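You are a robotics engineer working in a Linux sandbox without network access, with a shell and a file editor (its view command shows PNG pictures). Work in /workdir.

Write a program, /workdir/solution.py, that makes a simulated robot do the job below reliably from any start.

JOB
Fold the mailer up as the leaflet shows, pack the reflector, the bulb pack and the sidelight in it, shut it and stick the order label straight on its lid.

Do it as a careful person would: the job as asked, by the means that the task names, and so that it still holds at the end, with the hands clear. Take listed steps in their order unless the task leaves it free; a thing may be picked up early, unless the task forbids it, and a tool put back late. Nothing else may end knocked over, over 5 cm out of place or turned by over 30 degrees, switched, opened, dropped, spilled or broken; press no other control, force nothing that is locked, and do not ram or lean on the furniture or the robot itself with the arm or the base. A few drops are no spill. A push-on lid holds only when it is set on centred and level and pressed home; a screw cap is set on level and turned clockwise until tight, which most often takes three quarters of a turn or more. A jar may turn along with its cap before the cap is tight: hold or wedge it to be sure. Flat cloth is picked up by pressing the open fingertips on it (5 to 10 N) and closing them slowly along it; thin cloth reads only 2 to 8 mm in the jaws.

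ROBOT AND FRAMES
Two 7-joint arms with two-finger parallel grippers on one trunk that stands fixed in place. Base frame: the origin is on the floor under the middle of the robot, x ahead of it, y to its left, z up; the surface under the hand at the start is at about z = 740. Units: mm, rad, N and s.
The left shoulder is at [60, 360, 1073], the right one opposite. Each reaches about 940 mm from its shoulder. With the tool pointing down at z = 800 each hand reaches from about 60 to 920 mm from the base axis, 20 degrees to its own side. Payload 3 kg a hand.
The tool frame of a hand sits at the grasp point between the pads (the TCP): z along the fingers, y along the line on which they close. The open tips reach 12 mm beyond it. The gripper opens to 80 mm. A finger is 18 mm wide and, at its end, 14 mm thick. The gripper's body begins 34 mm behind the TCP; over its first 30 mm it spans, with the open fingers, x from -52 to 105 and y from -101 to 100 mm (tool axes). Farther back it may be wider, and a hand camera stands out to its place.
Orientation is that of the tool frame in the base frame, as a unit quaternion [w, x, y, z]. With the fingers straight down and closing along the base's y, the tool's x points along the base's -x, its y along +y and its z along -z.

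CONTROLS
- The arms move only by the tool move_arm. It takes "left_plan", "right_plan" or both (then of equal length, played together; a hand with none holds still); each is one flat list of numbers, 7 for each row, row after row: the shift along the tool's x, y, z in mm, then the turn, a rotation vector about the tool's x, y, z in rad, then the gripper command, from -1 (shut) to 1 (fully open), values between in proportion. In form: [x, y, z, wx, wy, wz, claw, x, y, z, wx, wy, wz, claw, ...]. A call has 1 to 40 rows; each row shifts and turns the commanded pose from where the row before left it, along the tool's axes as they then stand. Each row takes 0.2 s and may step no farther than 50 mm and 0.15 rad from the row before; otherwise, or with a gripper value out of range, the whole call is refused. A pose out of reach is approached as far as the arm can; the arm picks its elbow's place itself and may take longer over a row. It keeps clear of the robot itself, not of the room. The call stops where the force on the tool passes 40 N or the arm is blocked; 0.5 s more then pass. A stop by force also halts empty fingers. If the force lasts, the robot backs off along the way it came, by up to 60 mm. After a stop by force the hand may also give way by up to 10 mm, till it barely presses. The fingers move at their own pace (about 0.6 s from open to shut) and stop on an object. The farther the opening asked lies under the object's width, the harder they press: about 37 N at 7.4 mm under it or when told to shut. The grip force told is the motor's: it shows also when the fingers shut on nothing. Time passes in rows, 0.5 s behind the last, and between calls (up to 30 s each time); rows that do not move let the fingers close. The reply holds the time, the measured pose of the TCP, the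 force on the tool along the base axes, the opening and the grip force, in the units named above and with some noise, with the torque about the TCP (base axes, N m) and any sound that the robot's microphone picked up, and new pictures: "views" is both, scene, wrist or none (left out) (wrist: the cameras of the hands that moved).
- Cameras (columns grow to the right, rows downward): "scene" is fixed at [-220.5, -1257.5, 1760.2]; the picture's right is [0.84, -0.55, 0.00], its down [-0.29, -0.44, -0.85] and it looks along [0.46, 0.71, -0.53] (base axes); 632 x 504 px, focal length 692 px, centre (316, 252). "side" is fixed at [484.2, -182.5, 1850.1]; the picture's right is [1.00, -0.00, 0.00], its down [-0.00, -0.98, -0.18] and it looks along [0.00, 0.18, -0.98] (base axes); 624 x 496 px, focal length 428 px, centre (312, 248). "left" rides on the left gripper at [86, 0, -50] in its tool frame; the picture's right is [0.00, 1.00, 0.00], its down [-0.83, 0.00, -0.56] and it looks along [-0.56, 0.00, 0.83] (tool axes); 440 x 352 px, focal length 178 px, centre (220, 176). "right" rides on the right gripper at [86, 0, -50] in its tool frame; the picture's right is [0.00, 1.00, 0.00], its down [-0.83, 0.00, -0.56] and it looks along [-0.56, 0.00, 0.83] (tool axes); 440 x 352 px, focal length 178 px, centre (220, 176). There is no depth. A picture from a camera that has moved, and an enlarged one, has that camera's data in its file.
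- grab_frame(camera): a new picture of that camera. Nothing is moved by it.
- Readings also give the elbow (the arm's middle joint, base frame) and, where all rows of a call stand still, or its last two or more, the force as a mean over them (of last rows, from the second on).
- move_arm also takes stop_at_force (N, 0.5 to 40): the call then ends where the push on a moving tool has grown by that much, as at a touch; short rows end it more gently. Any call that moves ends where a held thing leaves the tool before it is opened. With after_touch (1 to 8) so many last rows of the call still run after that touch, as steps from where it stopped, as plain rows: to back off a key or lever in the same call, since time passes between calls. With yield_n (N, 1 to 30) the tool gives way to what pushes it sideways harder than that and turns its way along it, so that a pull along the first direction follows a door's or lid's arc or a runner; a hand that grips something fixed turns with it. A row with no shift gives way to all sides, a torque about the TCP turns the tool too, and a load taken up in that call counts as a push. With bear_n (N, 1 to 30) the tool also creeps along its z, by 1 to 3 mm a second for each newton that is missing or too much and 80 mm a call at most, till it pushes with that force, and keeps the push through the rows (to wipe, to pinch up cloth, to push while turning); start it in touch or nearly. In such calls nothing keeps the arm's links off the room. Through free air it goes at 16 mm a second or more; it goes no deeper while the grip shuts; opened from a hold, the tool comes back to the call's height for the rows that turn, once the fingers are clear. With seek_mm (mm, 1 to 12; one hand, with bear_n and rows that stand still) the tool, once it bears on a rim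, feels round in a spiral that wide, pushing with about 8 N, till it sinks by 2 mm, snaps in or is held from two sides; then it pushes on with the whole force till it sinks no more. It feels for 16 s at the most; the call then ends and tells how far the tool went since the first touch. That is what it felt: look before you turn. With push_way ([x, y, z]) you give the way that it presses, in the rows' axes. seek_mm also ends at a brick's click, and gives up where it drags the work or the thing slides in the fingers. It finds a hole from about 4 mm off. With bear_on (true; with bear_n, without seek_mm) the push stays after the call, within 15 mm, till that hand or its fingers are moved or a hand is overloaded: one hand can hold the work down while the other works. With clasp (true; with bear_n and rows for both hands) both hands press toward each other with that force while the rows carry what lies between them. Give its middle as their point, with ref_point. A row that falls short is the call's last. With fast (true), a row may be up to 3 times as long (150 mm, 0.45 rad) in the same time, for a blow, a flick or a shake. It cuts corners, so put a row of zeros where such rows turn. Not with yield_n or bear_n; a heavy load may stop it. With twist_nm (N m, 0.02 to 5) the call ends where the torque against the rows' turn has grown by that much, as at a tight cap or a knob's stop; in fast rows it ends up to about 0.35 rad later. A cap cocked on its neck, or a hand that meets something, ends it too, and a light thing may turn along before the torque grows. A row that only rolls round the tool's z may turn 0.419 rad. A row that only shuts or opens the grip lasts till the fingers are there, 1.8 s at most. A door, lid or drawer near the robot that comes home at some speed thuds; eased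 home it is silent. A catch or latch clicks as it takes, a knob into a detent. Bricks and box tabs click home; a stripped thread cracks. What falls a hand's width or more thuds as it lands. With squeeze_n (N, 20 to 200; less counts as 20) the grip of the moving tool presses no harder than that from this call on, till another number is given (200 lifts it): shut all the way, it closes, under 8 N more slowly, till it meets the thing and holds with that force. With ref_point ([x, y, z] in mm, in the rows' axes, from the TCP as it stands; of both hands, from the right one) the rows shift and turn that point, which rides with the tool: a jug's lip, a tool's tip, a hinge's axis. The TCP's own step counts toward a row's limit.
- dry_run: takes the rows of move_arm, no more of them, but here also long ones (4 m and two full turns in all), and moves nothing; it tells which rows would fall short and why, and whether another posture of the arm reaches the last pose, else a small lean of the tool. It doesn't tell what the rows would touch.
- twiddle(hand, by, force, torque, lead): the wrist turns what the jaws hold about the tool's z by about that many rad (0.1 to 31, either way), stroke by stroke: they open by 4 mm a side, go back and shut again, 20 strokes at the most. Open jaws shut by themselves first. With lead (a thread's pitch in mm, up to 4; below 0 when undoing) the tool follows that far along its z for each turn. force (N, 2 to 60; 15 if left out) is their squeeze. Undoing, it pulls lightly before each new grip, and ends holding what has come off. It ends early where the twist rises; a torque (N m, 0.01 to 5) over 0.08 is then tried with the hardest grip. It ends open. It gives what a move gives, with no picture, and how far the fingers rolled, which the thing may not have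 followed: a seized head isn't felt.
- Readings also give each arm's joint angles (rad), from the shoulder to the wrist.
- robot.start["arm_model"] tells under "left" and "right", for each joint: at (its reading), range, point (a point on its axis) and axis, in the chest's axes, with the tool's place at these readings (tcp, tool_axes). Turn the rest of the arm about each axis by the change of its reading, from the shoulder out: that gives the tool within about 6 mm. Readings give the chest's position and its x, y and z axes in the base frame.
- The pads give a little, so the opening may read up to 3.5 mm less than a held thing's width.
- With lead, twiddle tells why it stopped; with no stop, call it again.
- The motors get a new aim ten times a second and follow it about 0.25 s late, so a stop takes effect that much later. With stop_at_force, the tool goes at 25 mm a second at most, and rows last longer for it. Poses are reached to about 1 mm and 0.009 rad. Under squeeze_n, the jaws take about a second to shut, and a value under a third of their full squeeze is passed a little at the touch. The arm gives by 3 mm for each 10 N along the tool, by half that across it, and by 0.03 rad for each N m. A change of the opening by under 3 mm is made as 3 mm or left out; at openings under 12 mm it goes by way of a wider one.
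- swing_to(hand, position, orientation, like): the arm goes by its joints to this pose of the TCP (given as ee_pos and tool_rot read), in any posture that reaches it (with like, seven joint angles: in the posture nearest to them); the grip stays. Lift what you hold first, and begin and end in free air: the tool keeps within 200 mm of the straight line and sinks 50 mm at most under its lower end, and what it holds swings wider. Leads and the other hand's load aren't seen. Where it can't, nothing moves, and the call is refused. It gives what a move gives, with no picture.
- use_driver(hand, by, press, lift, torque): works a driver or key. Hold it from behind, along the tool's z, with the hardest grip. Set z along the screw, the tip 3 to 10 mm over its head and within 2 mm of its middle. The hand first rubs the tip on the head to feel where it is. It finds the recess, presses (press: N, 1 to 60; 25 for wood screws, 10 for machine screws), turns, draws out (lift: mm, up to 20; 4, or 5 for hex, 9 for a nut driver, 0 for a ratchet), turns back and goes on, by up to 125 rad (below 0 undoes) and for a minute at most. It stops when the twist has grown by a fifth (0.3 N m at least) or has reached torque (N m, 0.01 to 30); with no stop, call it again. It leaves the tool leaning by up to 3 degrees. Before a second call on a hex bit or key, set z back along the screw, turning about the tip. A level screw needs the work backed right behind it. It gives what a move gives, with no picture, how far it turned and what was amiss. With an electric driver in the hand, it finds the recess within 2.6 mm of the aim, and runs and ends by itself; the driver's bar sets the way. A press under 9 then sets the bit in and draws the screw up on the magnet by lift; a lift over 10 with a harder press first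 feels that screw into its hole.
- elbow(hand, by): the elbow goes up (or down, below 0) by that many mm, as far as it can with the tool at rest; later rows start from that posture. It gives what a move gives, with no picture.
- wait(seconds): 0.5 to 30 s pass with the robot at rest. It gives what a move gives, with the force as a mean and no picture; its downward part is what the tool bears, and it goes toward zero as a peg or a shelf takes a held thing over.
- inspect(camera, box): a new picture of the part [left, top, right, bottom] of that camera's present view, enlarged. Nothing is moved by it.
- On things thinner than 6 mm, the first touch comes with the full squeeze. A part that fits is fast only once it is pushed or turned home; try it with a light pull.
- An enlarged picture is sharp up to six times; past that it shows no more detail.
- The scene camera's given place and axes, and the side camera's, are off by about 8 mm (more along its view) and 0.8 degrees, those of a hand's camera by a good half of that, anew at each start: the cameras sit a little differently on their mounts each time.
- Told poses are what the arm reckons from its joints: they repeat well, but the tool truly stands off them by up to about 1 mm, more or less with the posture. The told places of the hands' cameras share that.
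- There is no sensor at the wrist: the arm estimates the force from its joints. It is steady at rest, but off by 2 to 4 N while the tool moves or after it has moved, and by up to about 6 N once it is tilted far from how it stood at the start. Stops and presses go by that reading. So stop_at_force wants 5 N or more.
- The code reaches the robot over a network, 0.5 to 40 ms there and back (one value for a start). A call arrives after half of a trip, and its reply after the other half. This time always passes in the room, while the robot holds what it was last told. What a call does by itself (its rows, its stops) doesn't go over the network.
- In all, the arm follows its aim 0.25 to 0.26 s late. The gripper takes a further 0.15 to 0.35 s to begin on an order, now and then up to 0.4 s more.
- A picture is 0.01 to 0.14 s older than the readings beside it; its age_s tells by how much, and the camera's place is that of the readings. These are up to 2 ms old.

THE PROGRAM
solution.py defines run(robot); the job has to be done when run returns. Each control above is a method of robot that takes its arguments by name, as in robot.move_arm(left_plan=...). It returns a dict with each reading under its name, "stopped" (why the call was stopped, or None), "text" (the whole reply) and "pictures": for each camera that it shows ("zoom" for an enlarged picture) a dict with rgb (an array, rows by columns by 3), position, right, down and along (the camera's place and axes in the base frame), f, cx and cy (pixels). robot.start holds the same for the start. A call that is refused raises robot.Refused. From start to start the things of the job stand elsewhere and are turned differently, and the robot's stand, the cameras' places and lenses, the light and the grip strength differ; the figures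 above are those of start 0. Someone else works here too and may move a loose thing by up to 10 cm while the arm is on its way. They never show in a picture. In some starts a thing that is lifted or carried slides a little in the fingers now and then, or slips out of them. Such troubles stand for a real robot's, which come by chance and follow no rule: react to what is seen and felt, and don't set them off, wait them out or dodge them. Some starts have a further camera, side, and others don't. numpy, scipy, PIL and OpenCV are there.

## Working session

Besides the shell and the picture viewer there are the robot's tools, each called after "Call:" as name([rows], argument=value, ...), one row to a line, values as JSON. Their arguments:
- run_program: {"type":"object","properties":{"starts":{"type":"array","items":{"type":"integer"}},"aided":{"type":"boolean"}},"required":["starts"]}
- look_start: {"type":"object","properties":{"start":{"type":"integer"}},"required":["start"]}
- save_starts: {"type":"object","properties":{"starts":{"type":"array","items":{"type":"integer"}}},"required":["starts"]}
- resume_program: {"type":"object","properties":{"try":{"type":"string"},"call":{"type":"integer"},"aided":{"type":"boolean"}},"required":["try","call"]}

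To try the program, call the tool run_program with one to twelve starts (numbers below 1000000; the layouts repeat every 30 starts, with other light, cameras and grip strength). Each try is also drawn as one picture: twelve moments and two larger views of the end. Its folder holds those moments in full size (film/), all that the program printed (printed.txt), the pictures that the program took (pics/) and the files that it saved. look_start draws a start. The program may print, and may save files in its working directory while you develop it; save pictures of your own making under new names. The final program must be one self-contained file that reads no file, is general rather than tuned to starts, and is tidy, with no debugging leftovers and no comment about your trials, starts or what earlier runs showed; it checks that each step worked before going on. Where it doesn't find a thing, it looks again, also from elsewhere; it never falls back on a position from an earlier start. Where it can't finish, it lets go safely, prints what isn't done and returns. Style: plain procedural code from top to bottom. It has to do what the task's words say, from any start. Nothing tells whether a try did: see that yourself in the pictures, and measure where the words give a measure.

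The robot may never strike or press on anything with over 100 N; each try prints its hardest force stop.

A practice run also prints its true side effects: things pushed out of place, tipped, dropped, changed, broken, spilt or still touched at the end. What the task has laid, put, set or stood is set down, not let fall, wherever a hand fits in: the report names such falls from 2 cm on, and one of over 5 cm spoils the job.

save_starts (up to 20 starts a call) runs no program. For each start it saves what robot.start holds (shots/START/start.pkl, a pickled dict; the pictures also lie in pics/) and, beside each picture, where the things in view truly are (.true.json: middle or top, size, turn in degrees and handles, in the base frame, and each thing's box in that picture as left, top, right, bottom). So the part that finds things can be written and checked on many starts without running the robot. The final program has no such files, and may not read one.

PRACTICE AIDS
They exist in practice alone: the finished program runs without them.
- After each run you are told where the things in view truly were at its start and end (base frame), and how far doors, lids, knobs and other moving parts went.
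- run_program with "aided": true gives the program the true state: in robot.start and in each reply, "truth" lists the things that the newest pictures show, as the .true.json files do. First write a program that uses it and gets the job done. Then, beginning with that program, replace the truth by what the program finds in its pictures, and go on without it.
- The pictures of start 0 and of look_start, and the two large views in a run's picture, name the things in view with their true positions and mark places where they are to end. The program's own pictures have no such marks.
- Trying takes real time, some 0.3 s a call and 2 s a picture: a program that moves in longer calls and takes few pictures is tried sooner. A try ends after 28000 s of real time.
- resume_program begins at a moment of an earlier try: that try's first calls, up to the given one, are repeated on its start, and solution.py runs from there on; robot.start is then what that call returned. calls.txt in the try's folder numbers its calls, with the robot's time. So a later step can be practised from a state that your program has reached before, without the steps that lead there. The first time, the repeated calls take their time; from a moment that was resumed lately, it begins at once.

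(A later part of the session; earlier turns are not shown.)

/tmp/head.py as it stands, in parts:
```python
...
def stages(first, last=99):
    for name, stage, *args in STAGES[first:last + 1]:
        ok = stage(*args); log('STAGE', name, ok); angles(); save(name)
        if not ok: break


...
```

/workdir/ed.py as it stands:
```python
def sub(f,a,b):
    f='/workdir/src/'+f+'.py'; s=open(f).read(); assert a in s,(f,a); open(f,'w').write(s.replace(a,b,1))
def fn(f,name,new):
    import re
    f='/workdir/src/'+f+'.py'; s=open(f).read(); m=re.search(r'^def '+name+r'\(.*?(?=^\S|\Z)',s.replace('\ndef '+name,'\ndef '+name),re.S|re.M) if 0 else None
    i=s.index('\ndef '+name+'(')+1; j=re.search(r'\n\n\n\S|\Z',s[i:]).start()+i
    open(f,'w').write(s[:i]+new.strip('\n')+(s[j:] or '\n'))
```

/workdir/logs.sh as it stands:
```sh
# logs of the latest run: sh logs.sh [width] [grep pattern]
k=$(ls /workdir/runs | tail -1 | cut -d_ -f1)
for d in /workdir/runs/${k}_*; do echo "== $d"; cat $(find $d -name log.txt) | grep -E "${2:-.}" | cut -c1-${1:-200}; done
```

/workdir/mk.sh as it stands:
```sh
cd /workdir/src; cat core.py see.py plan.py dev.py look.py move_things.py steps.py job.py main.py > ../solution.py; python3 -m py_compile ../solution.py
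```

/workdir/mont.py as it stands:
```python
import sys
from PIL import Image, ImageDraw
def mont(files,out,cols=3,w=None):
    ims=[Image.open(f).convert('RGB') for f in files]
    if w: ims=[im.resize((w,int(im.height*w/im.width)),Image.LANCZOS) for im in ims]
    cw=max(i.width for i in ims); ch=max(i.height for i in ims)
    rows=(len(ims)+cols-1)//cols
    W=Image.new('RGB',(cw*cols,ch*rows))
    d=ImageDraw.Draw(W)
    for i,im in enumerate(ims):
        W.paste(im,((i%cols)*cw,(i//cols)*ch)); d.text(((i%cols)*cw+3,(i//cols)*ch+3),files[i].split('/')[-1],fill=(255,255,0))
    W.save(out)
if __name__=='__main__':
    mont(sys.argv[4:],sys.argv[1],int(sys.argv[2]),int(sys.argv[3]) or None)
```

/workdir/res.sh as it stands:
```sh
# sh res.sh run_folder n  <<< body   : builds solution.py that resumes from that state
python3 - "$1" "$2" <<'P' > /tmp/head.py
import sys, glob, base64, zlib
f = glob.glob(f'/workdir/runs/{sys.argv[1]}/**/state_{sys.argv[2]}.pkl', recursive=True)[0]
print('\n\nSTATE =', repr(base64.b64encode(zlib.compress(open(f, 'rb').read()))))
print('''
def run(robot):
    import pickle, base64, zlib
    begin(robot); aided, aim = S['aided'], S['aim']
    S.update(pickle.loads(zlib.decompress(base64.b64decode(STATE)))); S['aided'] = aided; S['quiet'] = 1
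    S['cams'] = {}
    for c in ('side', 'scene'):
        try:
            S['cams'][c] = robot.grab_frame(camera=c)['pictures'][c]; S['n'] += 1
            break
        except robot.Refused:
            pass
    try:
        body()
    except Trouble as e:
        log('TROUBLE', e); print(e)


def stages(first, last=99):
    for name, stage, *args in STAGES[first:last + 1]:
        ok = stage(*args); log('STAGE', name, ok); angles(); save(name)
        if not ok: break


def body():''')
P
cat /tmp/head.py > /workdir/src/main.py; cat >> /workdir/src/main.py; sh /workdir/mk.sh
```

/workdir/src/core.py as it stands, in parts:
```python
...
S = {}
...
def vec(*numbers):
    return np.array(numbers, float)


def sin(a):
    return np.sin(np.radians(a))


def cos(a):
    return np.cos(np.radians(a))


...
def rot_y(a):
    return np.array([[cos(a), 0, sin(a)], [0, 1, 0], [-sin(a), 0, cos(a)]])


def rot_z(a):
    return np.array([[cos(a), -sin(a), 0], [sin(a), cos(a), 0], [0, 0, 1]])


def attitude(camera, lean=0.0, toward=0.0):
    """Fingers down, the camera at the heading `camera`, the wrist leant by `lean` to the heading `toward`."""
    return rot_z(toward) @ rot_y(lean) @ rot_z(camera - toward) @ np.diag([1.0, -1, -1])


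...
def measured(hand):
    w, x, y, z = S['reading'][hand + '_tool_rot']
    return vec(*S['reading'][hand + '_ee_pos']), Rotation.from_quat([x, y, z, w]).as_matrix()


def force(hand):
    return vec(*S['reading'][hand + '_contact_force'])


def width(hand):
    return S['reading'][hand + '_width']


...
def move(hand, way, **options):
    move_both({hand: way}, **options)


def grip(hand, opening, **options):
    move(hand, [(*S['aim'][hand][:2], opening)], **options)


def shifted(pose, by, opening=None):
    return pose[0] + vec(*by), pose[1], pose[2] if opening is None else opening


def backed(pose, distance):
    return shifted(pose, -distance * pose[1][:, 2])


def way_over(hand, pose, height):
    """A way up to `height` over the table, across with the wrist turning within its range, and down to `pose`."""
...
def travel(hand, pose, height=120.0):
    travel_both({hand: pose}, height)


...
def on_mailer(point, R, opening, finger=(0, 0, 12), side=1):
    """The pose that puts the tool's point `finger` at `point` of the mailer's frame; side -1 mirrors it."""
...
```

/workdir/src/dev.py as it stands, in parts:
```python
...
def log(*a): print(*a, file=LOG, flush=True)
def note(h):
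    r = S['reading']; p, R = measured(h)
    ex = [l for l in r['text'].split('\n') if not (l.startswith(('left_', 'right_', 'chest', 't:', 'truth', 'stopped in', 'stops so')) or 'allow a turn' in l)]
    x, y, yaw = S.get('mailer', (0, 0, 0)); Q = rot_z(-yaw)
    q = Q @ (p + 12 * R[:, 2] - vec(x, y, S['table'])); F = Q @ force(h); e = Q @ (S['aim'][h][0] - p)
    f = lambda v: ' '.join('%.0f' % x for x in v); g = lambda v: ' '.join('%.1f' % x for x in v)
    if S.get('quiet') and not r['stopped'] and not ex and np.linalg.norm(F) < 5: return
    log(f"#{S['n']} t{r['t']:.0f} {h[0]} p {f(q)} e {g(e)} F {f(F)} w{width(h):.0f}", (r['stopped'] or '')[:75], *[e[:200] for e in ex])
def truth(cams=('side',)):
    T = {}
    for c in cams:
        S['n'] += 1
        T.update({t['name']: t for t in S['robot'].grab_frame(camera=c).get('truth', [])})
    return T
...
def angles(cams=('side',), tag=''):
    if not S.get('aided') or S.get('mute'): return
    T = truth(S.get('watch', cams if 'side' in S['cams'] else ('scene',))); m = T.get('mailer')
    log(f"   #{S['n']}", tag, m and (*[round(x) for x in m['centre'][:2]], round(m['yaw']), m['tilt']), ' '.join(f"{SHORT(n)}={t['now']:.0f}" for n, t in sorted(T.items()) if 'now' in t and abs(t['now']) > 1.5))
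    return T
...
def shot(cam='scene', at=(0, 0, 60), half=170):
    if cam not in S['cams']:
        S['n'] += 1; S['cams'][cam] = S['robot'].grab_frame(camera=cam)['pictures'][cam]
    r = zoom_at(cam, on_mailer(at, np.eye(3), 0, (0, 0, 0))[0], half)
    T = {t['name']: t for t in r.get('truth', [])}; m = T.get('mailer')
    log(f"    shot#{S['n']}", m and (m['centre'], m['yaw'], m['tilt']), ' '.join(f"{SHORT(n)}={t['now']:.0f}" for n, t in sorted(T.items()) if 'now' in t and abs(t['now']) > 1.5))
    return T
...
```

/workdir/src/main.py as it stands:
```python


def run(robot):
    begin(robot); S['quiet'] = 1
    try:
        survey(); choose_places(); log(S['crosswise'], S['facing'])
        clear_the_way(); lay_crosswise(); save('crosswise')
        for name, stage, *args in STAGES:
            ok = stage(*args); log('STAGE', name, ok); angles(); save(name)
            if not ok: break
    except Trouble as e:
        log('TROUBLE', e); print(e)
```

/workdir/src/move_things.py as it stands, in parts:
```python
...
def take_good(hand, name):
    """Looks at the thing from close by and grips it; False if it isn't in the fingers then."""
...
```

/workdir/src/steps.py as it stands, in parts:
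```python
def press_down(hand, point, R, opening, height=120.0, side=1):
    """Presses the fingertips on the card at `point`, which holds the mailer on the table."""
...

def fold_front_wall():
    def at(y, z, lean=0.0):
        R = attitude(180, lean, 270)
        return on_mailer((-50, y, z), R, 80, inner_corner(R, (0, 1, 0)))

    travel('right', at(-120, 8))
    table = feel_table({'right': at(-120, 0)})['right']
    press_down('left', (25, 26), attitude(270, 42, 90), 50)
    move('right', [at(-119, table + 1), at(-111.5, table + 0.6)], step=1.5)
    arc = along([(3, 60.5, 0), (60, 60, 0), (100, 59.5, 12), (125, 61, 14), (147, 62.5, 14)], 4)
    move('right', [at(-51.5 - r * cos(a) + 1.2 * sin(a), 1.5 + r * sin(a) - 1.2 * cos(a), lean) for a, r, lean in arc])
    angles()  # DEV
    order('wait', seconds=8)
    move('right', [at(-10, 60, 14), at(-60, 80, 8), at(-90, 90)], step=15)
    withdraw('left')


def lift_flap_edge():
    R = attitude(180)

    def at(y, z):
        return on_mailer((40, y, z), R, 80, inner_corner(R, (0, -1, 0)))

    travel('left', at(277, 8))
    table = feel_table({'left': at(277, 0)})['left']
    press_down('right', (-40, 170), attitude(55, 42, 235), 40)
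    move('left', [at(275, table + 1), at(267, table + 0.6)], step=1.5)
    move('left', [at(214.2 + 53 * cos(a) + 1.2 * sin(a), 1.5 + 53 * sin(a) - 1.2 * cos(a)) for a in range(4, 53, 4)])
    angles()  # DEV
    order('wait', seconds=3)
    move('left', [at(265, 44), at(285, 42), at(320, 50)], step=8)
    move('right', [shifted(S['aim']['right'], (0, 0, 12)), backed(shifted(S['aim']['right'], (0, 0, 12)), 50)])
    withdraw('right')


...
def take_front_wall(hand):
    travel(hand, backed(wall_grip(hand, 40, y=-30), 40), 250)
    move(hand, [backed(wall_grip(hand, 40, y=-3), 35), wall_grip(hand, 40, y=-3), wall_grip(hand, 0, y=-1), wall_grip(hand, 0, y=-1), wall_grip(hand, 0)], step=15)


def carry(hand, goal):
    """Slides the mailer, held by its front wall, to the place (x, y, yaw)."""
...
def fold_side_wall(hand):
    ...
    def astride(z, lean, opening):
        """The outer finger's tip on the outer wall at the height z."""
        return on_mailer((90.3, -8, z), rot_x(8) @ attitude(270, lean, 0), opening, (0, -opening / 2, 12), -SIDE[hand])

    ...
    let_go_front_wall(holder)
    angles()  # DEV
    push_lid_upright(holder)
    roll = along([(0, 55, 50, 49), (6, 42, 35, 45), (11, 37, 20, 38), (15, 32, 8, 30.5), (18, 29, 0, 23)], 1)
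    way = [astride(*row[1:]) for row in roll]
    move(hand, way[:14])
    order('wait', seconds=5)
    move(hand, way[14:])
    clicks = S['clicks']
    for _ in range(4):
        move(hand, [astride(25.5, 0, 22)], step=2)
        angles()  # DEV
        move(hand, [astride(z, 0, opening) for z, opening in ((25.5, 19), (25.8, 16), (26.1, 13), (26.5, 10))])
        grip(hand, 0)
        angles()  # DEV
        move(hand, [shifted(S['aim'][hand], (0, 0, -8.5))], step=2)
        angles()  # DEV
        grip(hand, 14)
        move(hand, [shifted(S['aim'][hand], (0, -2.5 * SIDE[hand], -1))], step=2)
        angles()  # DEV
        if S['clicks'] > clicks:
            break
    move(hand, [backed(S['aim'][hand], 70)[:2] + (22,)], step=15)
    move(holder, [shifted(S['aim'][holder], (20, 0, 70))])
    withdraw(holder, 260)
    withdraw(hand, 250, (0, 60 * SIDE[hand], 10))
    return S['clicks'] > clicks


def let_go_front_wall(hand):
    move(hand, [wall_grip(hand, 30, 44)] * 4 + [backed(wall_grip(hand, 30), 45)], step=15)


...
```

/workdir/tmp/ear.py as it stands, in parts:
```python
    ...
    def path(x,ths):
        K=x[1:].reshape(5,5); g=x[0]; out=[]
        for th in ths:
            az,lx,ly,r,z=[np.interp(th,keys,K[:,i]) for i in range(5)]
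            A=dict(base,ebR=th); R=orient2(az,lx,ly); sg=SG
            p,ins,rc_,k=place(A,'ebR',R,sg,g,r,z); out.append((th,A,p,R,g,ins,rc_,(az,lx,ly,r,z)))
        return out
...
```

```bash
cd /workdir && cat > tmp/show.sh <<'E'
# stage logs of the latest run from a marker on: sh tmp/show.sh [width] [from-regex] [start]
k=$(ls /workdir/runs | tail -1 | cut -d_ -f1)
for d in /workdir/runs/${k}_start${3:-*}; do echo "== $d"; awk -v m="${2:-SAVE crosswise}" '$0~m{p=1} p' $d/log.txt | grep -v "drift\|SAVE\|table \[\|^  bare.* 1.0$" | awk '!/^#/ || /stopped|reach|click|thud/ || ($0~/ F / && ($(NF-1)^2+$(NF-2)^2+$(NF-3)^2>330))' | cut -c1-${1:-150}; done
E
sh tmp/show.sh
```

```text
== /workdir/runs/062_start14
   #65  (445, -56, 0, 0) fw=142 lfe=-13 rfe=-13
  look#71 [444.7 -55.8  -0.3] moved [-0.4  1.2 -0.7] 0.84
STAGE the front wall True
   #73  (445, -56, 0, 0) fw=84 lfe=-6 rfe=-6
#78 t133 r p -29 137 123 e -3.0 11.0 -3.3 F -0 0 -2 w40  right hand out of reach, approached as far as the arm can: row 19 (row 19: the arm would meet
#79 t134 r p -29 137 124 e -3.6 19.0 -7.0 F -1 0 -2 w40  right hand out of reach, approached as far as the arm can: row 1 (row 1: the arm would meet t
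#80 t135 r p -29 137 124 e -3.7 19.0 -6.7 F -1 0 -2 w40  right hand out of reach, approached as far as the arm can: row 1 (row 1: the arm would meet t
TROUBLE a pose is out of reach
== /workdir/runs/062_start5
   #96  (663, 57, 0, 0) fw=142 lfe=-14 rfe=-14
  look#102 [663.2  57.3  -0.1] moved [ 0.3  1.3 -0.4] 0.86
STAGE the front wall True
   #104  (663, 57, 0, 0) fw=85 lfe=-8
   #114  (662, 56, -1, 0) tf=48
   #125  (657, 51, -1, 12) bw=26 lfe=-8 liw=6 lwt=6 l=11 tf=29
   #128  (662, 48, -1, 0) bw=137 fw=84 lbe=-2 lfe=-8 l=3 rbe=-2
   #131  (662, 48, -1, 0) bw=80 lfe=-8 l=2
  look#136 [661.6  48.2  -1.3] moved [-1.5 -9.1 -1.2] 0.67
STAGE the back wall True
   #138  (661, 48, -1, 0) bw=80 fw=84 lfe=-8 l=2 tf=24
   #144  (563, 147, -90, 0) fw=87 lfe=-8 rfe=156
   #147  (563, 147, -90, 0) fw=87 lfe=-8 rfe=92
   #151  (563, 147, -90, 0) bw=63 fw=87 lfe=-8 l=2 rbe=137 rfe=92
   #154  (563, 147, -90, 0) bw=63 fw=87 lfe=-8 l=2 rbe=88 rfe=92
  look#161 [563.4 147.3 -90. ] moved [ 1.4  1.  -0. ] 0.99
STAGE the right ears True
   #163  (562, 147, -90, 0) lfe=-8 rfe=92
   #168  (563, 147, -90, 0) fw=87 lfe=154 rbe=81 rfe=92
   #171  (563, 147, -90, 0) fw=87 lfe=91 rbe=81 rfe=92
   #175  (564, 146, -90, 0) bw=62 fw=87 lbe=138 lfe=91 rbe=81 rfe=92
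   #178  (563, 146, -90, 0) bw=63 fw=87 lbe=87 lfe=91 rbe=81 rfe=92
  look#185 [564.2 146.5 -90.1] moved [ 0.8 -0.9 -0. ] 0.99
STAGE the left ears True
   #187  (563, 147, -90, 0) lfe=91 rfe=92
   #192  (564, 146, -90, 7) bw=68 fw=87 rbe=81 rfe=92 row=6
   #195  (563, 147, -90, 0) fw=88 lbe=81 lfe=91 liw=8 low=18 lwt=9 rbe=81 rfe=92
   #197  (564, 146, -90, 0) fw=88 lbe=90 lfe=91 liw=12 low=90 lwt=38 rbe=81 rfe=92
   #199  (564, 146, -90, 0) fw=88 lbe=90 lfe=91 liw=11 low=90 lwt=38 rbe=81 rfe=92
   #202  (563, 141, -90, 0) bw=90 fw=85 lbe=90 lfe=91 liw=8 low=90 lwt=35 l=5 tf=26
#206 t445 l p -80 -7 26 e 0.5 -0.6 -0.8 F -2 -1 3 w22 stopped in row 2 (left hand): the held thing left the tool; the commanded p
#206 t445 r p 15 44 189 e -0.4 -0.2 -0.6 F -1 1 -2 w0 stopped in row 2 (left hand): the held thing left the tool; the commanded p
   #208  (561, 146, -91, 0) bw=91 fw=85 lbe=89 lfe=89 liw=68 low=89 lwt=94 l=3 tf=25
   #211  (561, 149, -91, 0) bw=91 fw=85 lbe=90 lfe=90 liw=93 low=90 lwt=76 l=3 tf=25
#212 t449 l p -85 -7 26 e -0.6 -0.8 -7.5 F -0 -7 20 w16 
   #213  (562, 149, -91, 0) bw=91 fw=85 lbe=90 lfe=90 liw=96 low=90 lwt=75 l=3 tf=25
#215 t452 l p -84 -7 24 e 1.3 -1.0 -6.8 F -7 -4 19 w14 
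   #216  (562, 146, -90, 0) bw=91 fw=85 lbe=90 lfe=90 liw=109 low=90 lwt=70 l=3 tf=25
   #218  (562, 146, -90, 0) bw=91 fw=85 lbe=90 lfe=90 liw=108 low=90 lwt=70 l=3 tf=25
   #221  (562, 147, -90, 0) bw=91 fw=85 lbe=90 lfe=90 liw=110 low=90 lwt=70 l=3 tf=25
#222 t457 l p -86 -8 26 e 0.6 -0.3 -8.0 F -3 -8 20 w9 
   #223  (562, 147, -90, 0) bw=91 fw=85 lbe=90 lfe=90 liw=109 low=90 lwt=71 l=4 tf=25
#225 t460 l p -84 -8 22 e 1.0 -0.3 -4.6 F -4 -4 14 w14  heard: click
   #226  (562, 147, -90, 0) bw=91 fw=87 lbe=90 lfe=91 liw=90 low=90 lwt=90 l=4 tf=25
  look#233 [564.5 146.2 -90.6] moved [ 0.3 -0.3 -0.5] 0.99
STAGE the left side wall True
   #235  (562, 146, -90, 0) lfe=89 low=90 lwt=90 rfe=92 tf=25
   #240  (564, 147, -91, 7) bw=91 fw=88 lbe=90 lfe=89 liw=90 low=90 lwt=89
   #243  (564, 147, -90, 1) bw=90 fw=89 lbe=89 lfe=89 liw=90 low=90 lwt=89 riw=8 row=18 rwt=9
   #245  (565, 147, -90, 2) fw=89 lfe=89 liw=90 low=90 lwt=89 rbe=90 rfe=92 riw=12 row=90 rwt=38
   #247  (563, 150, -90, 0) lfe=89 liw=90 low=90 lwt=89 rbe=90 rfe=92 riw=10 row=90 rwt=35
   #250  (562, 157, -91, 0) bw=90 fw=89 l=5 rbe=90 rfe=92 riw=8 row=90 rwt=30 tf=25
#254 t519 l p -16 44 188 e 0.6 0.1 -0.3 F 0 -0 2 w0 stopped in row 2 (right hand): the held thing left the tool; the commanded 
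#254 t519 r p 80 -7 30 e -0.7 -0.9 -4.1 F -1 -1 -1 w19 stopped in row 2 (right hand): the held thing left the tool; the commanded 
   #256  (559, 147, -88, 0) bw=90 fw=89 l=3 rbe=89 rfe=90 riw=71 row=89 rwt=92 tf=25
#257 t523 l p -16 44 188 e 0.5 0.1 -0.3 F 0 -0 2 w0 stopped in row 4 (right hand): the held thing left the tool; the commanded 
#257 t523 r p 86 -8 27 e -0.9 0.4 -0.2 F -1 -1 -1 w9 stopped in row 4 (right hand): the held thing left the tool; the commanded 
   #260  (563, 147, -90, 0) bw=90 fw=88 l=5 rbe=90 rfe=90 riw=113 row=90 rwt=67 tf=25
#261 t527 r p 85 -7 27 e 0.7 -0.7 -8.6 F 4 -7 17 w9 
   #262  (563, 147, -90, 0) bw=90 fw=88 l=5 rbe=90 rfe=90 riw=112 row=90 rwt=68 tf=25
   #265  (563, 147, -90, 0) bw=90 fw=88 l=5 rbe=90 rfe=90 riw=106 row=90 rwt=70 tf=25
   #267  (563, 147, -90, 0) bw=90 fw=88 l=5 rbe=90 rfe=90 riw=106 row=90 rwt=70 tf=25
   #270  (563, 146, -91, 0) bw=90 fw=88 l=5 rbe=90 rfe=90 riw=114 row=90 rwt=66 tf=25
   #272  (563, 147, -90, 0) bw=90 fw=88 l=5 rbe=90 rfe=90 riw=114 row=90 rwt=66 tf=25
   #275  (562, 145, -90, 0) bw=90 fw=88 l=4 rbe=89 rfe=90 riw=100 row=89 rwt=73 tf=25
   #277  (562, 146, -90, 0) bw=90 fw=88 l=4 rbe=89 rfe=90 riw=88 row=89 rwt=76 tf=25
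#278 t546 l p -16 44 188 e 0.5 0.0 -0.3 F 1 0 2 w0 stopped in row 4 (right hand): the held thing left the tool; the commanded 
#278 t546 r p 86 -8 26 e -0.4 0.1 0.2 F -2 -2 -3 w9 stopped in row 4 (right hand): the held thing left the tool; the commanded 
#279 t548 l p -16 44 188 e 0.5 0.1 -0.3 F 1 0 2 w0 stopped in row 2 (right hand): the held thing left the tool; the commanded 
#279 t548 r p 85 -8 27 e 0.0 0.2 -0.2 F -1 -1 -2 w10 stopped in row 2 (right hand): the held thing left the tool; the commanded 
   #282  (562, 147, -91, 0) bw=91 fw=88 l=4 rbe=90 rfe=90 riw=105 row=90 rwt=75 tf=25
   #284  (562, 147, -91, 0) bw=91 fw=88 l=4 rbe=90 rfe=90 riw=105 row=90 rwt=75 tf=25
#286 t554 r p 83 -8 21 e -0.5 -0.3 -4.3 F 3 -3 10 w14  heard: click
   #287  (562, 147, -91, 0) bw=91 fw=89 l=4 rbe=90 rfe=90 riw=91 row=90 rwt=89 tf=25
  look#294 [565.3 147.  -90.5] moved [0.8 0.8 0. ] 0.97
STAGE the right side wall True
   #296  (563, 147, -90, 0) lfe=89 low=90 lwt=89 rfe=89 row=90 rwt=89 tf=25
   #302  (577, 135, -81, 8) fw=89 lbe=89 lfe=89 liw=90 low=90 lwt=89 tf=21
   #305  (576, 135, -81, 0) bw=89 fw=90 lbe=89 lfe=89 liw=90 low=90 lwt=89 tf=22
  look#309 [579.1 135.1 -80.9] moved [ 13.9 -11.9   9.7] 0.97
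STAGE opening the lid True
   #311  (576, 135, -81, 0) lfe=89 liw=90 low=90 lwt=89 rfe=89 rwt=88 tf=22
  reflector#314 [611.9 540.9  -0.2] [-0.1  0.9 -0.2] 1.0
   width 34.2
   in hand#318 reflector [-7.4  0.9 -0.5] 0.82 33.1
   in hand#320 reflector [-7.5  0.2 -0.3] 0.81 33.1
   #322  (577, 135, -81, 0) bw=89 fw=90 lbe=89 lfe=89 liw=90 low=90 lwt=89 l=-3 riw=91
   goods r (array([-44.,   3.,  11.]), 89, 0) b (array([-343.,  226.,    8.]), 81, 0) s (array([-235.,  239.,    8.]), 80, 0)
STAGE the reflector True
   #327  (577, 135, -81, 0) bw=89 fw=90 lbe=89 lfe=89 liw=90 low=90 lwt=89 tf=20
  bulb pack#330 [747.2 510.4  -0.1] [ 0.2  0.4 -0.1] 1.0
   width 42.6
   in hand#334 bulb pack [-7.2  0.4  0.1] 0.77 42.6
   in hand#336 bulb pack [-6.8  0.5  0. ] 0.77 42.6
   #338  (577, 135, -81, 1) bw=89 fw=90 lbe=89 lfe=89 liw=90 low=90 lwt=89 rfe=89 riw=91 row=90
   goods r (array([-44.,   3.,  11.]), 89, 0) b (array([-1.,  4., 11.]), 90, 0) s (array([-235.,  239.,    8.]), 80, 0)
STAGE the bulb pack True
   #343  (577, 135, -81, 0) bw=89 fw=90 lbe=89 lfe=89 liw=90 low=90 lwt=89 tf=20
  sidelight#346 [777.2 405.4  -1. ] [ 0.2  0.4 -1. ] 1.0
   width 30.4
   in hand#350 sidelight [-8.1  0.1 -0.3] 0.7 30.4
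   in hand#352 sidelight [-8.   0.6 -1. ] 0.77 30.4
#353 t648 l p 46 4 83 e -3.1 -7.6 -41.7 F -0 -1 1 w30 stopped in row 6 (left hand): the force on the tool passed its limit at 49 
#353 t648 r p 323 -141 278 e -1.0 -0.6 0.4 F -0 2 -2 w80 stopped in row 6 (left hand): the force on the tool passed its limit at 49 
#354 t650 l p 42 2 73 e 1.0 -6.0 -43.1 F -0 -0 4 w30 stopped in row 5 (left hand): the force on the tool passed its limit at 53 
#354 t650 r p 321 -143 278 e 0.8 0.6 -0.0 F -2 -1 -1 w80 stopped in row 5 (left hand): the force on the tool passed its limit at 53 
#355 t651 l p 44 2 72 e -0.6 -5.7 -30.5 F -4 -2 7 w30 stopped in row 3 (left hand): the force on the tool passed its limit at 52 
#355 t651 r p 322 -142 278 e -0.6 0.4 -0.2 F -1 -1 -2 w80 stopped in row 3 (left hand): the force on the tool passed its limit at 52 
TROUBLE the arm met something
== /workdir/runs/062_start9
   #108  (465, -67, -1, 0) fw=141 lfe=-12 rfe=-12
  look#114 [465.2 -67.1  -0.9] moved [-0.3  1.2 -0.8] 0.87
STAGE the front wall True
   #116  (465, -67, -1, 0) fw=84 rfe=-5
   #125  (463, -68, -2, 0) tf=48
   #135  (461, -72, -3, 8) bw=27 lfe=-6 liw=7 low=-5 lwt=6 l=12 tf=27
   #138  (465, -76, -4, 0) bw=137 fw=83 lbe=-2 lfe=-6 l=4 rbe=-2
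   #141  (465, -76, -4, 0) bw=80 lfe=-6 l=3
  look#146 [465.1 -76.3  -3.6] moved [-0.1 -9.2 -2.7] 0.71
STAGE the back wall True
   #148  (465, -76, -4, 0) bw=80 fw=83 l=3 rfe=-5 tf=24
   #154  (491, 23, -90, 0) fw=87 lfe=-6 rfe=155
   #157  (491, 22, -90, 0) fw=87 lfe=-6 rfe=92
   #161  (491, 23, -90, 0) bw=64 fw=87 lfe=-6 l=2 rbe=137 rfe=92
   #164  (491, 23, -90, 0) bw=64 fw=87 lfe=-6 l=2 rbe=88 rfe=92
#169 t352 l p -74 -56 194 e -0.0 0.9 38.5 F 3 -1 -0 w30  left hand out of reach, approached as far as the arm can: row 4 (row 4: joint 5, 6 at its end
#169 t352 r p 151 -15 268 e -0.7 -0.2 0.4 F -1 -1 -2 w80  left hand out of reach, approached as far as the arm can: row 4 (row 4: joint 5, 6 at its en
#170 t353 l p -74 -57 197 e -0.3 1.6 34.1 F 3 -1 -2 w30  left hand out of reach, approached as far as the arm can: row 1 (row 1: joint 5, 6 at its end
#170 t353 r p 150 -24 268 e -0.2 0.4 0.2 F 1 1 -2 w80  left hand out of reach, approached as far as the arm can: row 1 (row 1: joint 5, 6 at its end (
#171 t354 l p -74 -57 200 e -0.2 1.1 32.9 F 2 -0 0 w30  left hand out of reach, approached as far as the arm can: row 1 (row 1: joint 5, 6 at its end 
#171 t354 r p 150 -30 269 e 0.5 -0.7 -0.6 F -1 -1 -0 w80  left hand out of reach, approached as far as the arm can: row 1 (row 1: joint 5, 6 at its en
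TROUBLE a pose is out of reach
```

```bash
cd /workdir && ls runs/062_start5/film runs/062_start5/pics | tail -32 | tr '\n' ' '; sed -n '344,356p' runs/062_start5/calls.txt | tr '\n' ';'; grep -A12 "sidelight#346" runs/062_start5/log.txt | grep drift
```

```text
361_left.json 361_left.png 363_left.json 363_left.png 365_side.json 365_side.png 367_side.json 367_side.png 368_left.json 368_left.png 370_side.json 370_side.png 373_left.json 373_left.png 377_left.json 377_left.png 380_left.json 380_left.png 382_side.json 382_side.png 384_side.json 384_side.png 385_left.json 385_left.png 387_side.json 387_side.png 390_left.json 390_left.png 394_left.json 394_left.png 396_left.json 396_left.png 344 637.4 s move_arm;345 638.4 s wait;346 638.4 s grab_frame;347 640.0 s move_arm;348 641.6 s move_arm;349 644.0 s move_arm;350 644.0 s grab_frame;351 646.6 s move_arm;352 646.6 s grab_frame;353 648.2 s move_arm;354 649.6 s move_arm;355 650.7 s move_arm;    drift#349 l [ 0.5 -0.3 -0.1] [-2. -0.  5.]
    drift#351 l [-0.2  0.8 -2.3] [ 1.  9. -3.]
```

```bash
cd /workdir && python3 mont.py /tmp/m.png 3 400 runs/062_start5/pics/380_left.png runs/062_start5/pics/394_left.png runs/062_start5/pics/396_left.png
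```

```text
(no output)
```

View /tmp/m.png

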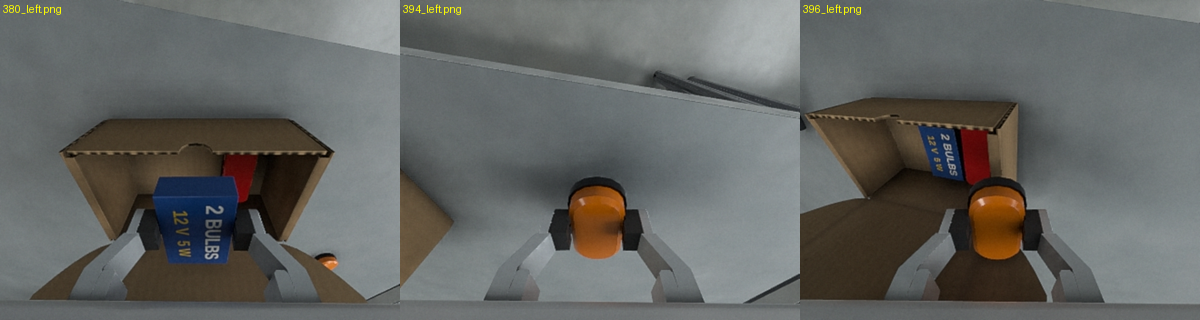

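```bash
cd /workdir && ls runs/062_start5/state* runs/062_start9/state* | tr '\n' ' '; python3 - <<'E'
import sys; sys.path.insert(0,'/workdir')
from ed import *
sub('steps',"""    press_down('left', (25, 26), attitude(270, 42, 90), 50)
""","")
sub('steps',"def fold_front_wall():\n","def fold_front_wall():\n    press_down('left', (25, 26), attitude(270, 42, 90), 50)\n\n")
sub('steps',"""    press_down('right', (-40, 170), attitude(55, 42, 235), 40)
""","")
sub('steps',"def lift_flap_edge():\n","def lift_flap_edge():\n    press_down('right', (-40, 170), attitude(55, 42, 235), 40)\n")
sub('dev',"""w{width(h):.0f}", (r""","""w{width(h):.0f}", *(['q', g(r[h + '_joint angles'])] if S.get('joints') or 'reach' in r['text'] else []), (r""")
E
sh res.sh 062_start5 343 <<'E'
    S['quiet'] = 0; S['joints'] = 1
    take_good('left', 'sidelight')
    def at(x, y, z, lean=0.0, opening=0):
        return on_mailer((x, y - 8, z), rot_y(lean) @ attitude(270), opening)
    travel('left', at(-230, -15, 32), 44)
    way = way_over('left', at(43, -15, 90, -15), 102)
    for i, pose in enumerate(way):
        move('left', [pose]); angles()
        if i in (4, 5): shot('scene', (-60, 20, 140), 170); shot('side', (-60, 20, 140), 170)
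E
```

```text
runs/062_start5/state_104.pkl runs/062_start5/state_138.pkl runs/062_start5/state_163.pkl runs/062_start5/state_187.pkl runs/062_start5/state_235.pkl runs/062_start5/state_296.pkl runs/062_start5/state_311.pkl runs/062_start5/state_327.pkl runs/062_start5/state_343.pkl runs/062_start5/state_86.pkl runs/062_start9/state_116.pkl runs/062_start9/state_148.pkl runs/062_start9/state_99.pkl 
```

Call:
resume_program(try="062_start5", call=343, aided=true)

```text
start 5: the program ran to its end; ended at 651 s after 30 calls; force stops 0; side effects: sp mailer left dust is still touched; sp marker is still touched; picture: runs/063_start5/film.png
truly, at the start (base frame, mm): mailer middle [736.0, -32.0, 741.0], turned 77.0 degrees; reflector middle [559.0, 216.0, 748.0], turned -66.0 degrees; mailer inside top [732.0, -31.0, 743.0], turned 77.0 degrees; bulb pack middle [654.0, 229.0, 748.0], turned -29.0 degrees; sidelight middle [648.0, 339.0, 748.0], turned -18.0 degrees; order label middle [519.0, -300.0, 816.0], turned -99.0 degrees; label feeder middle [573.0, -308.0, 777.0], turned -99.0 degrees; mailer left back ear middle [632.0, -119.0, 741.0], turned to 0.0 degrees (shut 90.0, open 0.0); mailer left lid wing middle [553.0, -93.0, 741.0], turned to 0.0 degrees (shut 90.0, open 0.0); mailer left inner wall middle [694.0, -216.0, 741.0], turned to -0.0 degrees (shut 90.0, open 0.0); mailer left wall top middle [701.0, -183.0, 741.0], turned to -0.0 degrees (shut 90.0, open 0.0); mailer left outer wall middle [709.0, -149.0, 741.0], turned to -0.0 degrees (shut 90.0, open 0.0); mailer lid middle [576.0, 5.0, 741.0], turned to -0.0 degrees (shut 90.0, open 0.0); mailer back wall middle [655.0, -13.0, 741.0], turned to -0.0 degrees (shut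 90.0, open 0.0); mailer left front ear middle [791.0, -155.0, 741.0], turned to -0.0 degrees (shut 90.0, open 0.0); mailer tuck flap middle [500.0, 22.0, 741.0], turned to -0.0 degrees (shut 90.0, open 0.0)
truly, at the end (base frame, mm): mailer middle [586.0, 0.0, 741.0], turned -78.0 degrees; reflector middle [581.0, 46.0, 751.0], turned 10.0 degrees; mailer inside top [590.0, 1.0, 743.0], turned -78.0 degrees; bulb pack middle [592.0, 3.0, 751.0], turned 11.0 degrees; sidelight middle [573.0, 91.0, 834.0], turned 9.0 degrees; order label middle [519.0, -300.0, 816.0], turned -99.0 degrees; mailer left wall top middle [568.0, 83.0, 805.0], turned to 88.8 degrees (shut 90.0, open 0.0); mailer left lid wing middle [612.0, 108.0, 854.0], turned to 1.7 degrees (shut 90.0, open 0.0); mailer left outer wall middle [568.0, 87.0, 773.0], turned to 89.6 degrees (shut 90.0, open 0.0); mailer left inner wall middle [569.0, 80.0, 774.0], turned to 90.6 degrees (shut 90.0, open 0.0); mailer lid middle [634.0, 10.0, 854.0], turned to 2.1 degrees (shut 90.0, open 0.0); mailer front wall middle [536.0, -11.0, 773.0], turned to 89.5 degrees (shut 90.0, open 0.0); mailer back wall middle [636.0, 11.0, 773.0], turned to 90.4 degrees (shut 90.0, open 0.0); mailer tuck flap middle [622.0, 8.0, 930.0], turned to 20.1 degrees (shut 90.0, open 0.0); mailer right wall top middle [604.0, -83.0, 805.0], turned to 88.2 degrees (shut 90.0, open 0.0); mailer right inner wall middle [603.0, -80.0, 774.0], turned to 91.1 degrees (shut 90.0, open 0.0)
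truly, parts that move: mailer left back ear turns from 90 (shut) to 0 (open) degrees: 0 at the start, -4.5 to 138 on the way, 89.4 at the end; mailer left lid wing turns from 90 (shut) to 0 (open) degrees: 0 at the start, 0 to 1.7 on the way, 1.7 at the end; mailer left inner wall turns from 90 (shut) to 0 (open) degrees: -0 at the start, -0 to 109.8 on the way, 90.6 at the end; mailer left wall top turns from 90 (shut) to 0 (open) degrees: -0 at the start, -0.3 to 98.1 on the way, 88.8 at the end; mailer left outer wall turns from 90 (shut) to 0 (open) degrees: -0 at the start, -0.3 to 90.5 on the way, 89.6 at the end; mailer lid turns from 90 (shut) to 0 (open) degrees: -0 at the start, -2.7 to 11.2 on the way, 2.1 at the end; mailer back wall turns from 90 (shut) to 0 (open) degrees: -0 at the start, -0 to 137.8 on the way, 90.4 at the end; mailer left front ear turns from 90 (shut) to 0 (open) degrees: -0 at the start, -20 to 154.1 on the way, 89.4 at the end
```

```bash
cd /workdir && sh logs.sh 130 | tail -24; python3 mont.py /tmp/m.png 2 520 $(ls runs/063*/pics/*zoom.png | tail -4)
```

```text
#350 t644 l p -230 -24 32 e -0.2 1.3 0.3 F -1 -2 2 w30 q 0.2 0.4 -0.2 2.5 0.2 0.3 0.0 
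    drift#350 l [1.2 0.4 0.3] [-4. -0.  1.]
#351 t645 l p -230 -24 90 e 0.5 0.3 -0.4 F -1 -1 0 w30 q 0.3 0.2 -0.3 2.5 0.1 0.4 0.1 
   #352  (561, 122, -71, 0) bw=90 fw=90 lbe=89 lfe=89 liw=90 low=90 lwt=89 tf=20
#353 t646 l p -191 -24 91 e -0.1 0.1 -0.5 F -2 -0 0 w30 q 0.3 0.2 -0.2 2.5 0.2 0.4 0.1 
   #354  (561, 122, -71, 0) bw=90 fw=90 lbe=89 lfe=89 liw=90 low=90 lwt=89 tf=20
#355 t646 l p -152 -24 89 e -0.2 0.2 0.7 F -2 0 2 w30 q 0.3 0.2 -0.1 2.5 0.3 0.4 0.1 
   #356  (561, 122, -71, 0) bw=90 fw=90 lbe=89 lfe=89 liw=90 low=90 lwt=89 tf=20
#357 t647 l p -114 -23 90 e 0.5 -0.3 0.4 F -2 -1 1 w30 q 0.3 0.3 -0.1 2.4 0.3 0.4 0.1 
   #358  (567, 120, -74, 0) bw=90 fw=90 lbe=89 lfe=89 liw=90 low=90 lwt=89 tf=20
#359 t648 l p -74 -21 93 e 0.4 -1.7 -2.6 F -4 -1 7 w30 q 0.4 0.3 -0.1 2.4 0.4 0.4 0.1 
   #360  (571, 105, -76, 0) bw=90 fw=90 lbe=89 lfe=89 liw=91 low=90 lwt=89 l=2 tf=20
    shot#362 ([571.0, 105.0, 741.0], -76.0, 0) bw=90 fw=90 lbe=89 lfe=89 liw=91 low=90 lwt=89 l=2 tf=20
    shot#363 ([571.0, 105.0, 741.0], -76.0, 0) bw=90 fw=90 lbe=89 lfe=89 liw=91 low=90 lwt=89 l=2 tf=20
#364 t649 l p -35 -23 93 e 0.4 -0.5 -2.6 F -5 -1 5 w30 q 0.4 0.3 -0.0 2.4 0.4 0.4 0.1 
   #365  (576, 69, -77, 0) bw=90 fw=90 lbe=89 lfe=89 liw=91 low=90 lwt=89 l=3 tf=20
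    shot#366 ([576.0, 69.0, 741.0], -77.0, 0) bw=90 fw=90 lbe=89 lfe=89 liw=91 low=90 lwt=89 l=3 tf=20
    shot#367 ([576.0, 69.0, 741.0], -77.0, 0) bw=90 fw=90 lbe=89 lfe=89 liw=91 low=90 lwt=89 l=3 tf=20
#368 t650 l p 4 -22 93 e 0.4 -1.3 -2.4 F -3 -2 7 w30 q 0.4 0.4 0.0 2.3 0.5 0.4 0.2 
   #369  (582, 35, -77, 0) bw=90 fw=90 lbe=89 lfe=89 liw=91 low=90 lwt=89 l=3 tf=20
#370 t651 l p 42 -22 93 e 0.6 -0.9 -2.9 F -7 -1 9 w30 q 0.4 0.4 0.0 2.2 0.5 0.4 0.2 
   #371  (586, 0, -78, 0) bw=90 fw=90 lbe=89 lfe=89 liw=91 llw=2 low=90 lwt=89 l=2 tf=20
#372 t651 l p 43 -22 93 e 0.4 -1.3 -3.3 F -7 -0 9 w30 q 0.4 0.4 0.0 2.2 0.5 0.4 0.2 
   #373  (586, 0, -78, 0) bw=90 fw=90 lbe=89 lfe=89 liw=91 llw=2 low=90 lwt=89 l=2 tf=20
```

View /tmp/m.png

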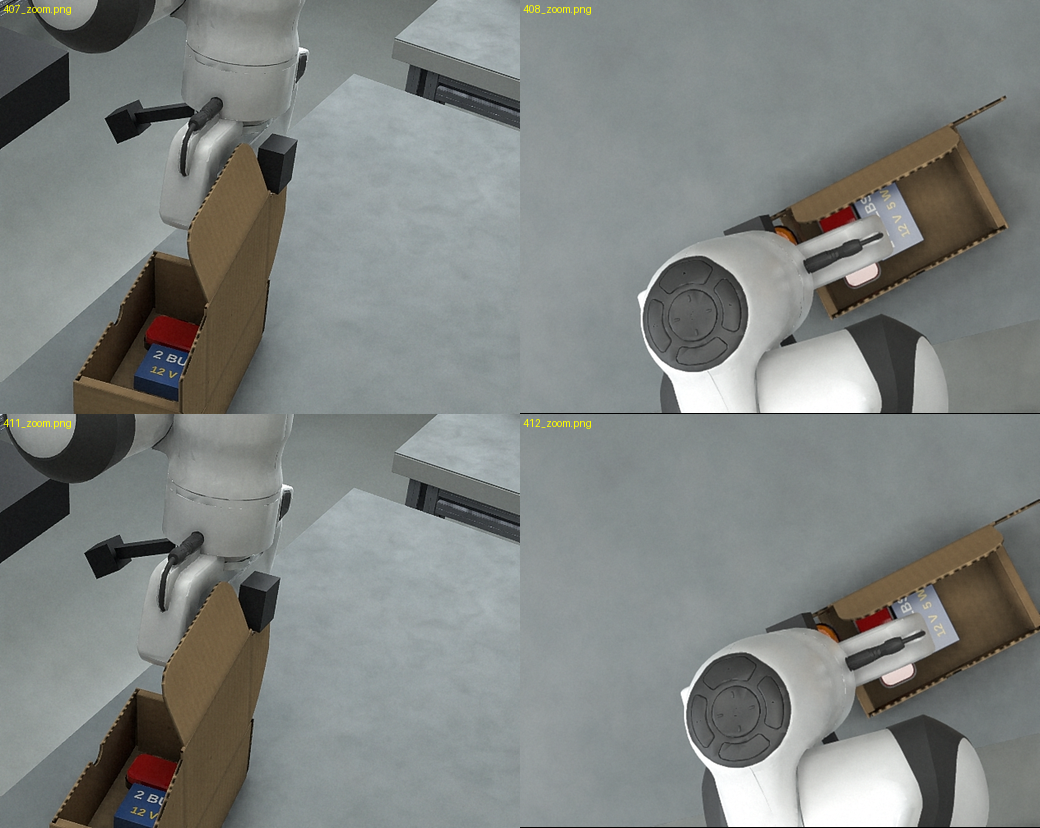

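```bash
cd /workdir && sed -n '/SAVE the right side/,/STAGE opening/p' runs/062_start5/log.txt | cut -c1-130; sh res.sh 062_start9 148 <<'E'
    S['quiet'] = 0; S['joints'] = 1; S['mute'] = 1
    log(S['reading']['left_joint angles'], S['reading']['right_joint angles'])
    take_front_wall('left'); carry('left', S['facing']); let_go_front_wall('left')
    log(S['reading']['left_elbow'])
    for k in range(5):
        move('left', [shifted(S['aim']['left'], (0, 0, 30))]); log(S['reading']['left_elbow'])
E
python3 -c "
import geo; print(geo.LIM)"
```

```text
SAVE the right side wall n=296 {'folded': {'front wall', 'left wall', 'back wall', 'right wall'}, 'mailer': [565.27, 146.99, -90.5
    drift#297 l [-0.5  0.2 -0.2] [ 0. -1.  2.]
#299 t574 l p -85 -10 73 e 1.1 -0.3 -0.4 F 1 -2 6 w44 
    drift#300 r [-0.5 -1.2 -0. ] [ 2.  0. -5.]
   #302  (577, 135, -81, 8) fw=89 lbe=89 lfe=89 liw=90 low=90 lwt=89 tf=21
   #305  (576, 135, -81, 0) bw=89 fw=90 lbe=89 lfe=89 liw=90 low=90 lwt=89 tf=22
  look#309 [579.1 135.1 -80.9] moved [ 13.9 -11.9   9.7] 0.97
    drift#310 l [ 0.5 -0.2  0.2] [0. 0. 2.]
    drift#310 r [ 0.   0.6 -0.3] [ 0.  0. -2.]
STAGE opening the lid True
[[-2.86234  2.86234]
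 [-1.72788  1.72788]
 [-2.86234  2.86234]
 [ 0.10472  3.03687]
 [-2.86234  2.86234]
 [-0.57596  3.12414]
 [-3.64774  2.07694]]
```

Call:
resume_program(try="062_start9", call=148)

```text
start 9: the program ran to its end; ended at 305 s after 10 calls; force stops 0; side effects: none; picture: runs/064_start9/film.png
truly, at the start (base frame, mm): mailer middle [402.0, -63.0, 741.0], turned -112.0 degrees; reflector middle [281.0, 283.0, 748.0], turned -68.0 degrees; mailer inside top [406.0, -64.0, 743.0], turned -112.0 degrees; bulb pack middle [515.0, 328.0, 748.0], turned -128.0 degrees; sidelight middle [400.0, 285.0, 748.0], turned 153.0 degrees; order label middle [424.0, -430.0, 816.0], turned -84.0 degrees; mailer lid middle [554.0, -126.0, 741.0], turned to -0.0 degrees (shut 90.0, open 0.0); mailer back wall middle [479.0, -95.0, 741.0], turned to -0.0 degrees (shut 90.0, open 0.0); mailer right lid wing middle [516.0, -218.0, 741.0], turned to 0.0 degrees (shut 90.0, open 0.0); mailer right back ear middle [436.0, -193.0, 741.0], turned to 0.0 degrees (shut 90.0, open 0.0); mailer tuck flap middle [626.0, -155.0, 741.0], turned to -0.0 degrees (shut 90.0, open 0.0); mailer left lid wing middle [592.0, -33.0, 741.0], turned to 0.0 degrees (shut 90.0, open 0.0); mailer left back ear middle [518.0, 5.0, 741.0], turned to 0.0 degrees (shut 90.0, open 0.0); mailer right outer wall middle [356.0, -174.0, 741.0], turned to -0.0 degrees (shut 90.0, open 0.0); mailer right wall top middle [343.0, -206.0, 741.0], turned to -0.0 degrees (shut 90.0, open 0.0); mailer left inner wall middle [474.0, 112.0, 741.0], turned to -0.0 degrees (shut 90.0, open 0.0)
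truly, at the end (base frame, mm): mailer middle [491.0, 24.0, 741.0], turned -90.0 degrees; reflector middle [500.0, 435.0, 748.0], turned 179.0 degrees; mailer inside top [495.0, 24.0, 743.0], turned -90.0 degrees; bulb pack middle [575.0, 345.0, 748.0], turned 180.0 degrees; sidelight middle [395.0, 391.0, 748.0], turned 179.0 degrees; order label middle [424.0, -430.0, 816.0], turned -84.0 degrees; mailer tuck flap middle [574.0, 24.0, 927.0], turned to 24.5 degrees (shut 90.0, open 0.0); mailer left lid wing middle [569.0, 124.0, 851.0], turned to 0.1 degrees (shut 90.0, open 0.0); mailer left front ear middle [434.0, 131.0, 771.0], turned to -5.6 degrees (shut 90.0, open 0.0); mailer lid middle [569.0, 24.0, 851.0], turned to 3.0 degrees (shut 90.0, open 0.0); mailer front wall middle [436.0, 23.0, 773.0], turned to 84.1 degrees (shut 90.0, open 0.0); mailer left back ear middle [550.0, 131.0, 770.0], turned to -1.0 degrees (shut 90.0, open 0.0); mailer left outer wall middle [491.0, 144.0, 742.0], turned to 0.3 degrees (shut 90.0, open 0.0); mailer back wall middle [551.0, 24.0, 772.0], turned to 75.0 degrees (shut 90.0, open 0.0); mailer left wall top middle [491.0, 178.0, 742.0], turned to -0.3 degrees (shut 90.0, open 0.0); mailer left inner wall middle [490.0, 212.0, 742.0], turned to 0.3 degrees (shut 90.0, open 0.0)
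truly, parts that move: mailer lid turns from 90 (shut) to 0 (open) degrees: -0 at the start, -0 to 12.1 on the way, 3 at the end; mailer back wall turns from 90 (shut) to 0 (open) degrees: -0 at the start, -0 to 137.8 on the way, 75 at the end; mailer right lid wing turns from 90 (shut) to 0 (open) degrees: 0 at the start, 0 to 0 on the way, 0 at the end; mailer right back ear turns from 90 (shut) to 0 (open) degrees: 0 at the start, -4.6 to 0.6 on the way, -1 at the end; mailer tuck flap turns from 90 (shut) to 0 (open) degrees: -0 at the start, -0 to 48.4 on the way, 24.5 at the end; mailer left lid wing turns from 90 (shut) to 0 (open) degrees: 0 at the start, 0 to 0.1 on the way, 0.1 at the end; mailer left back ear turns from 90 (shut) to 0 (open) degrees: 0 at the start, -4.6 to 1.3 on the way, -1 at the end; mailer right outer wall turns from 90 (shut) to 0 (open) degrees: -0 at the start, -0 to -0 on the way, 0 at the end
a pose is out of reach
```

```bash
cd /workdir && sh logs.sh 170 | grep -v drift
```

```text
== /workdir/runs/064_start9
[-0.052, -0.279, 0.265, 2.48, 0.089, 0.934, 0.15] [0.141, -0.3, -0.269, 2.498, -0.096, 0.939, -0.054]
#150 t291 l p -72 -86 81 e 0.5 0.8 0.2 F 1 -1 2 w40 q 0.5 0.6 0.6 2.0 -1.2 0.8 1.9 
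#151 t293 l p -54 -54 44 e -1.0 0.2 0.7 F 1 -2 1 w3 q 0.4 0.7 0.6 2.0 -1.3 0.7 2.0 
#152 t298 l p -55 -53 44 e 0.1 -0.5 -1.4 F 4 -1 7 w3 q 0.0 0.6 0.4 2.1 -2.5 -0.3 1.2 
#153 t301 l p -74 -55 85 e 0.2 0.1 0.5 F 2 -0 -3 w30 q -0.0 0.5 0.3 2.2 -2.5 -0.4 1.2 
[280.9, 335.0, 1312.1]
#154 t302 l p -75 -55 115 e 1.0 -0.3 0.7 F 2 -2 -0 w30 q 0.0 0.4 0.3 2.2 -2.5 -0.5 1.3 
[261.0, 329.0, 1328.2]
#155 t302 l p -74 -55 145 e 0.3 -0.1 0.7 F 1 1 1 w30 q 0.1 0.4 0.3 2.2 -2.5 -0.5 1.3 
[243.1, 324.0, 1341.0]
#156 t303 l p -74 -55 176 e 0.2 -0.1 0.1 F 1 -2 0 w30 q -0.1 0.3 0.5 2.1 -2.7 -0.6 1.5 
[231.9, 335.9, 1349.9]
#157 t304 l p -74 -56 193 e 0.3 0.9 12.5 F 2 -2 1 w30 q -0.3 0.3 0.8 2.1 -2.9 -0.6 1.7  left hand out of reach, approached as far as the arm can: row 1 (row 1: joint 5, 6
[230.0, 355.9, 1352.3]
#158 t305 l p -74 -57 201 e -0.3 1.3 22.0 F 2 0 0 w30 q -0.3 0.3 0.8 2.1 -2.8 -0.6 1.7  left hand out of reach, approached as far as the arm can: row 1 (row 1: joint 5, 6
TROUBLE a pose is out of reach
```

```bash
cd /workdir && cat >> src/dev.py <<'E'
def tab(hand, tag=''):
    if not S.get('aided'): return
    T = truth(S.get('watch', ('side', hand) if 'side' in S['cams'] else ('scene', hand))); a = [T.get(f'mailer {hand} {n}', {}).get('now', np.nan) for n in ('outer wall', 'wall top', 'inner wall')]
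    c = np.cumsum(a); L = vec(63, 6.8, 63.8); p, R = measured(hand); x, y, yaw = S['mailer']; q = rot_z(-yaw) @ (p + 12 * R[:, 2] - vec(x, y, S['table'])); F = rot_z(-yaw) @ force(hand)
    m = T.get('mailer'); dx = m and (rot_z(-yaw) @ (vec(*m['centre']) - vec(x, y, 0)))[0]
    log(f"   tab#{S['n']}", tag, a, 'X %.1f z %.1f' % (88.2 + L @ cos(c), 1.5 + L @ sin(c)), 'tip %.1f %.1f' % (abs(q[0]), q[2]), 'w%.1f' % width(hand), F.round(), 'clicks', S['clicks'], 'box %.0f' % (dx or 0))
E
python3 - <<'E'
import sys; sys.path.insert(0,'/workdir')
from ed import *
s=open('/workdir/src/steps.py').read()
i=s.index("    clicks = S['clicks']\n"); j=s.index("    move(hand, [backed(S['aim'][hand], 70)")
s=s[:i]+'''    clicks = S['clicks']
    tab(hand, 'rolled')  # DEV
    for _ in range(4):
        move(hand, [astride(23, 0, 22)], step=2)
        tab(hand, 'down')  # DEV
        for z, opening in ((23.2, 19), (23.5, 16), (23.8, 13)):
            move(hand, [astride(z, 0, opening)])
            tab(hand)  # DEV
        grip(hand, 0)
        tab(hand, 'shut')  # DEV
        move(hand, [shifted(S['aim'][hand], (0, 0, -7))], step=2)
        tab(hand, 'pressed')  # DEV
        grip(hand, 13)
        tab(hand, 'opened')  # DEV
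        if S['clicks'] > clicks:
            break
'''+s[j:]
open('/workdir/src/steps.py','w').write(s)
E
sh res.sh 062_start5 187 <<'E'
    stages(4, 5)
E
```

```text
(no output)
```

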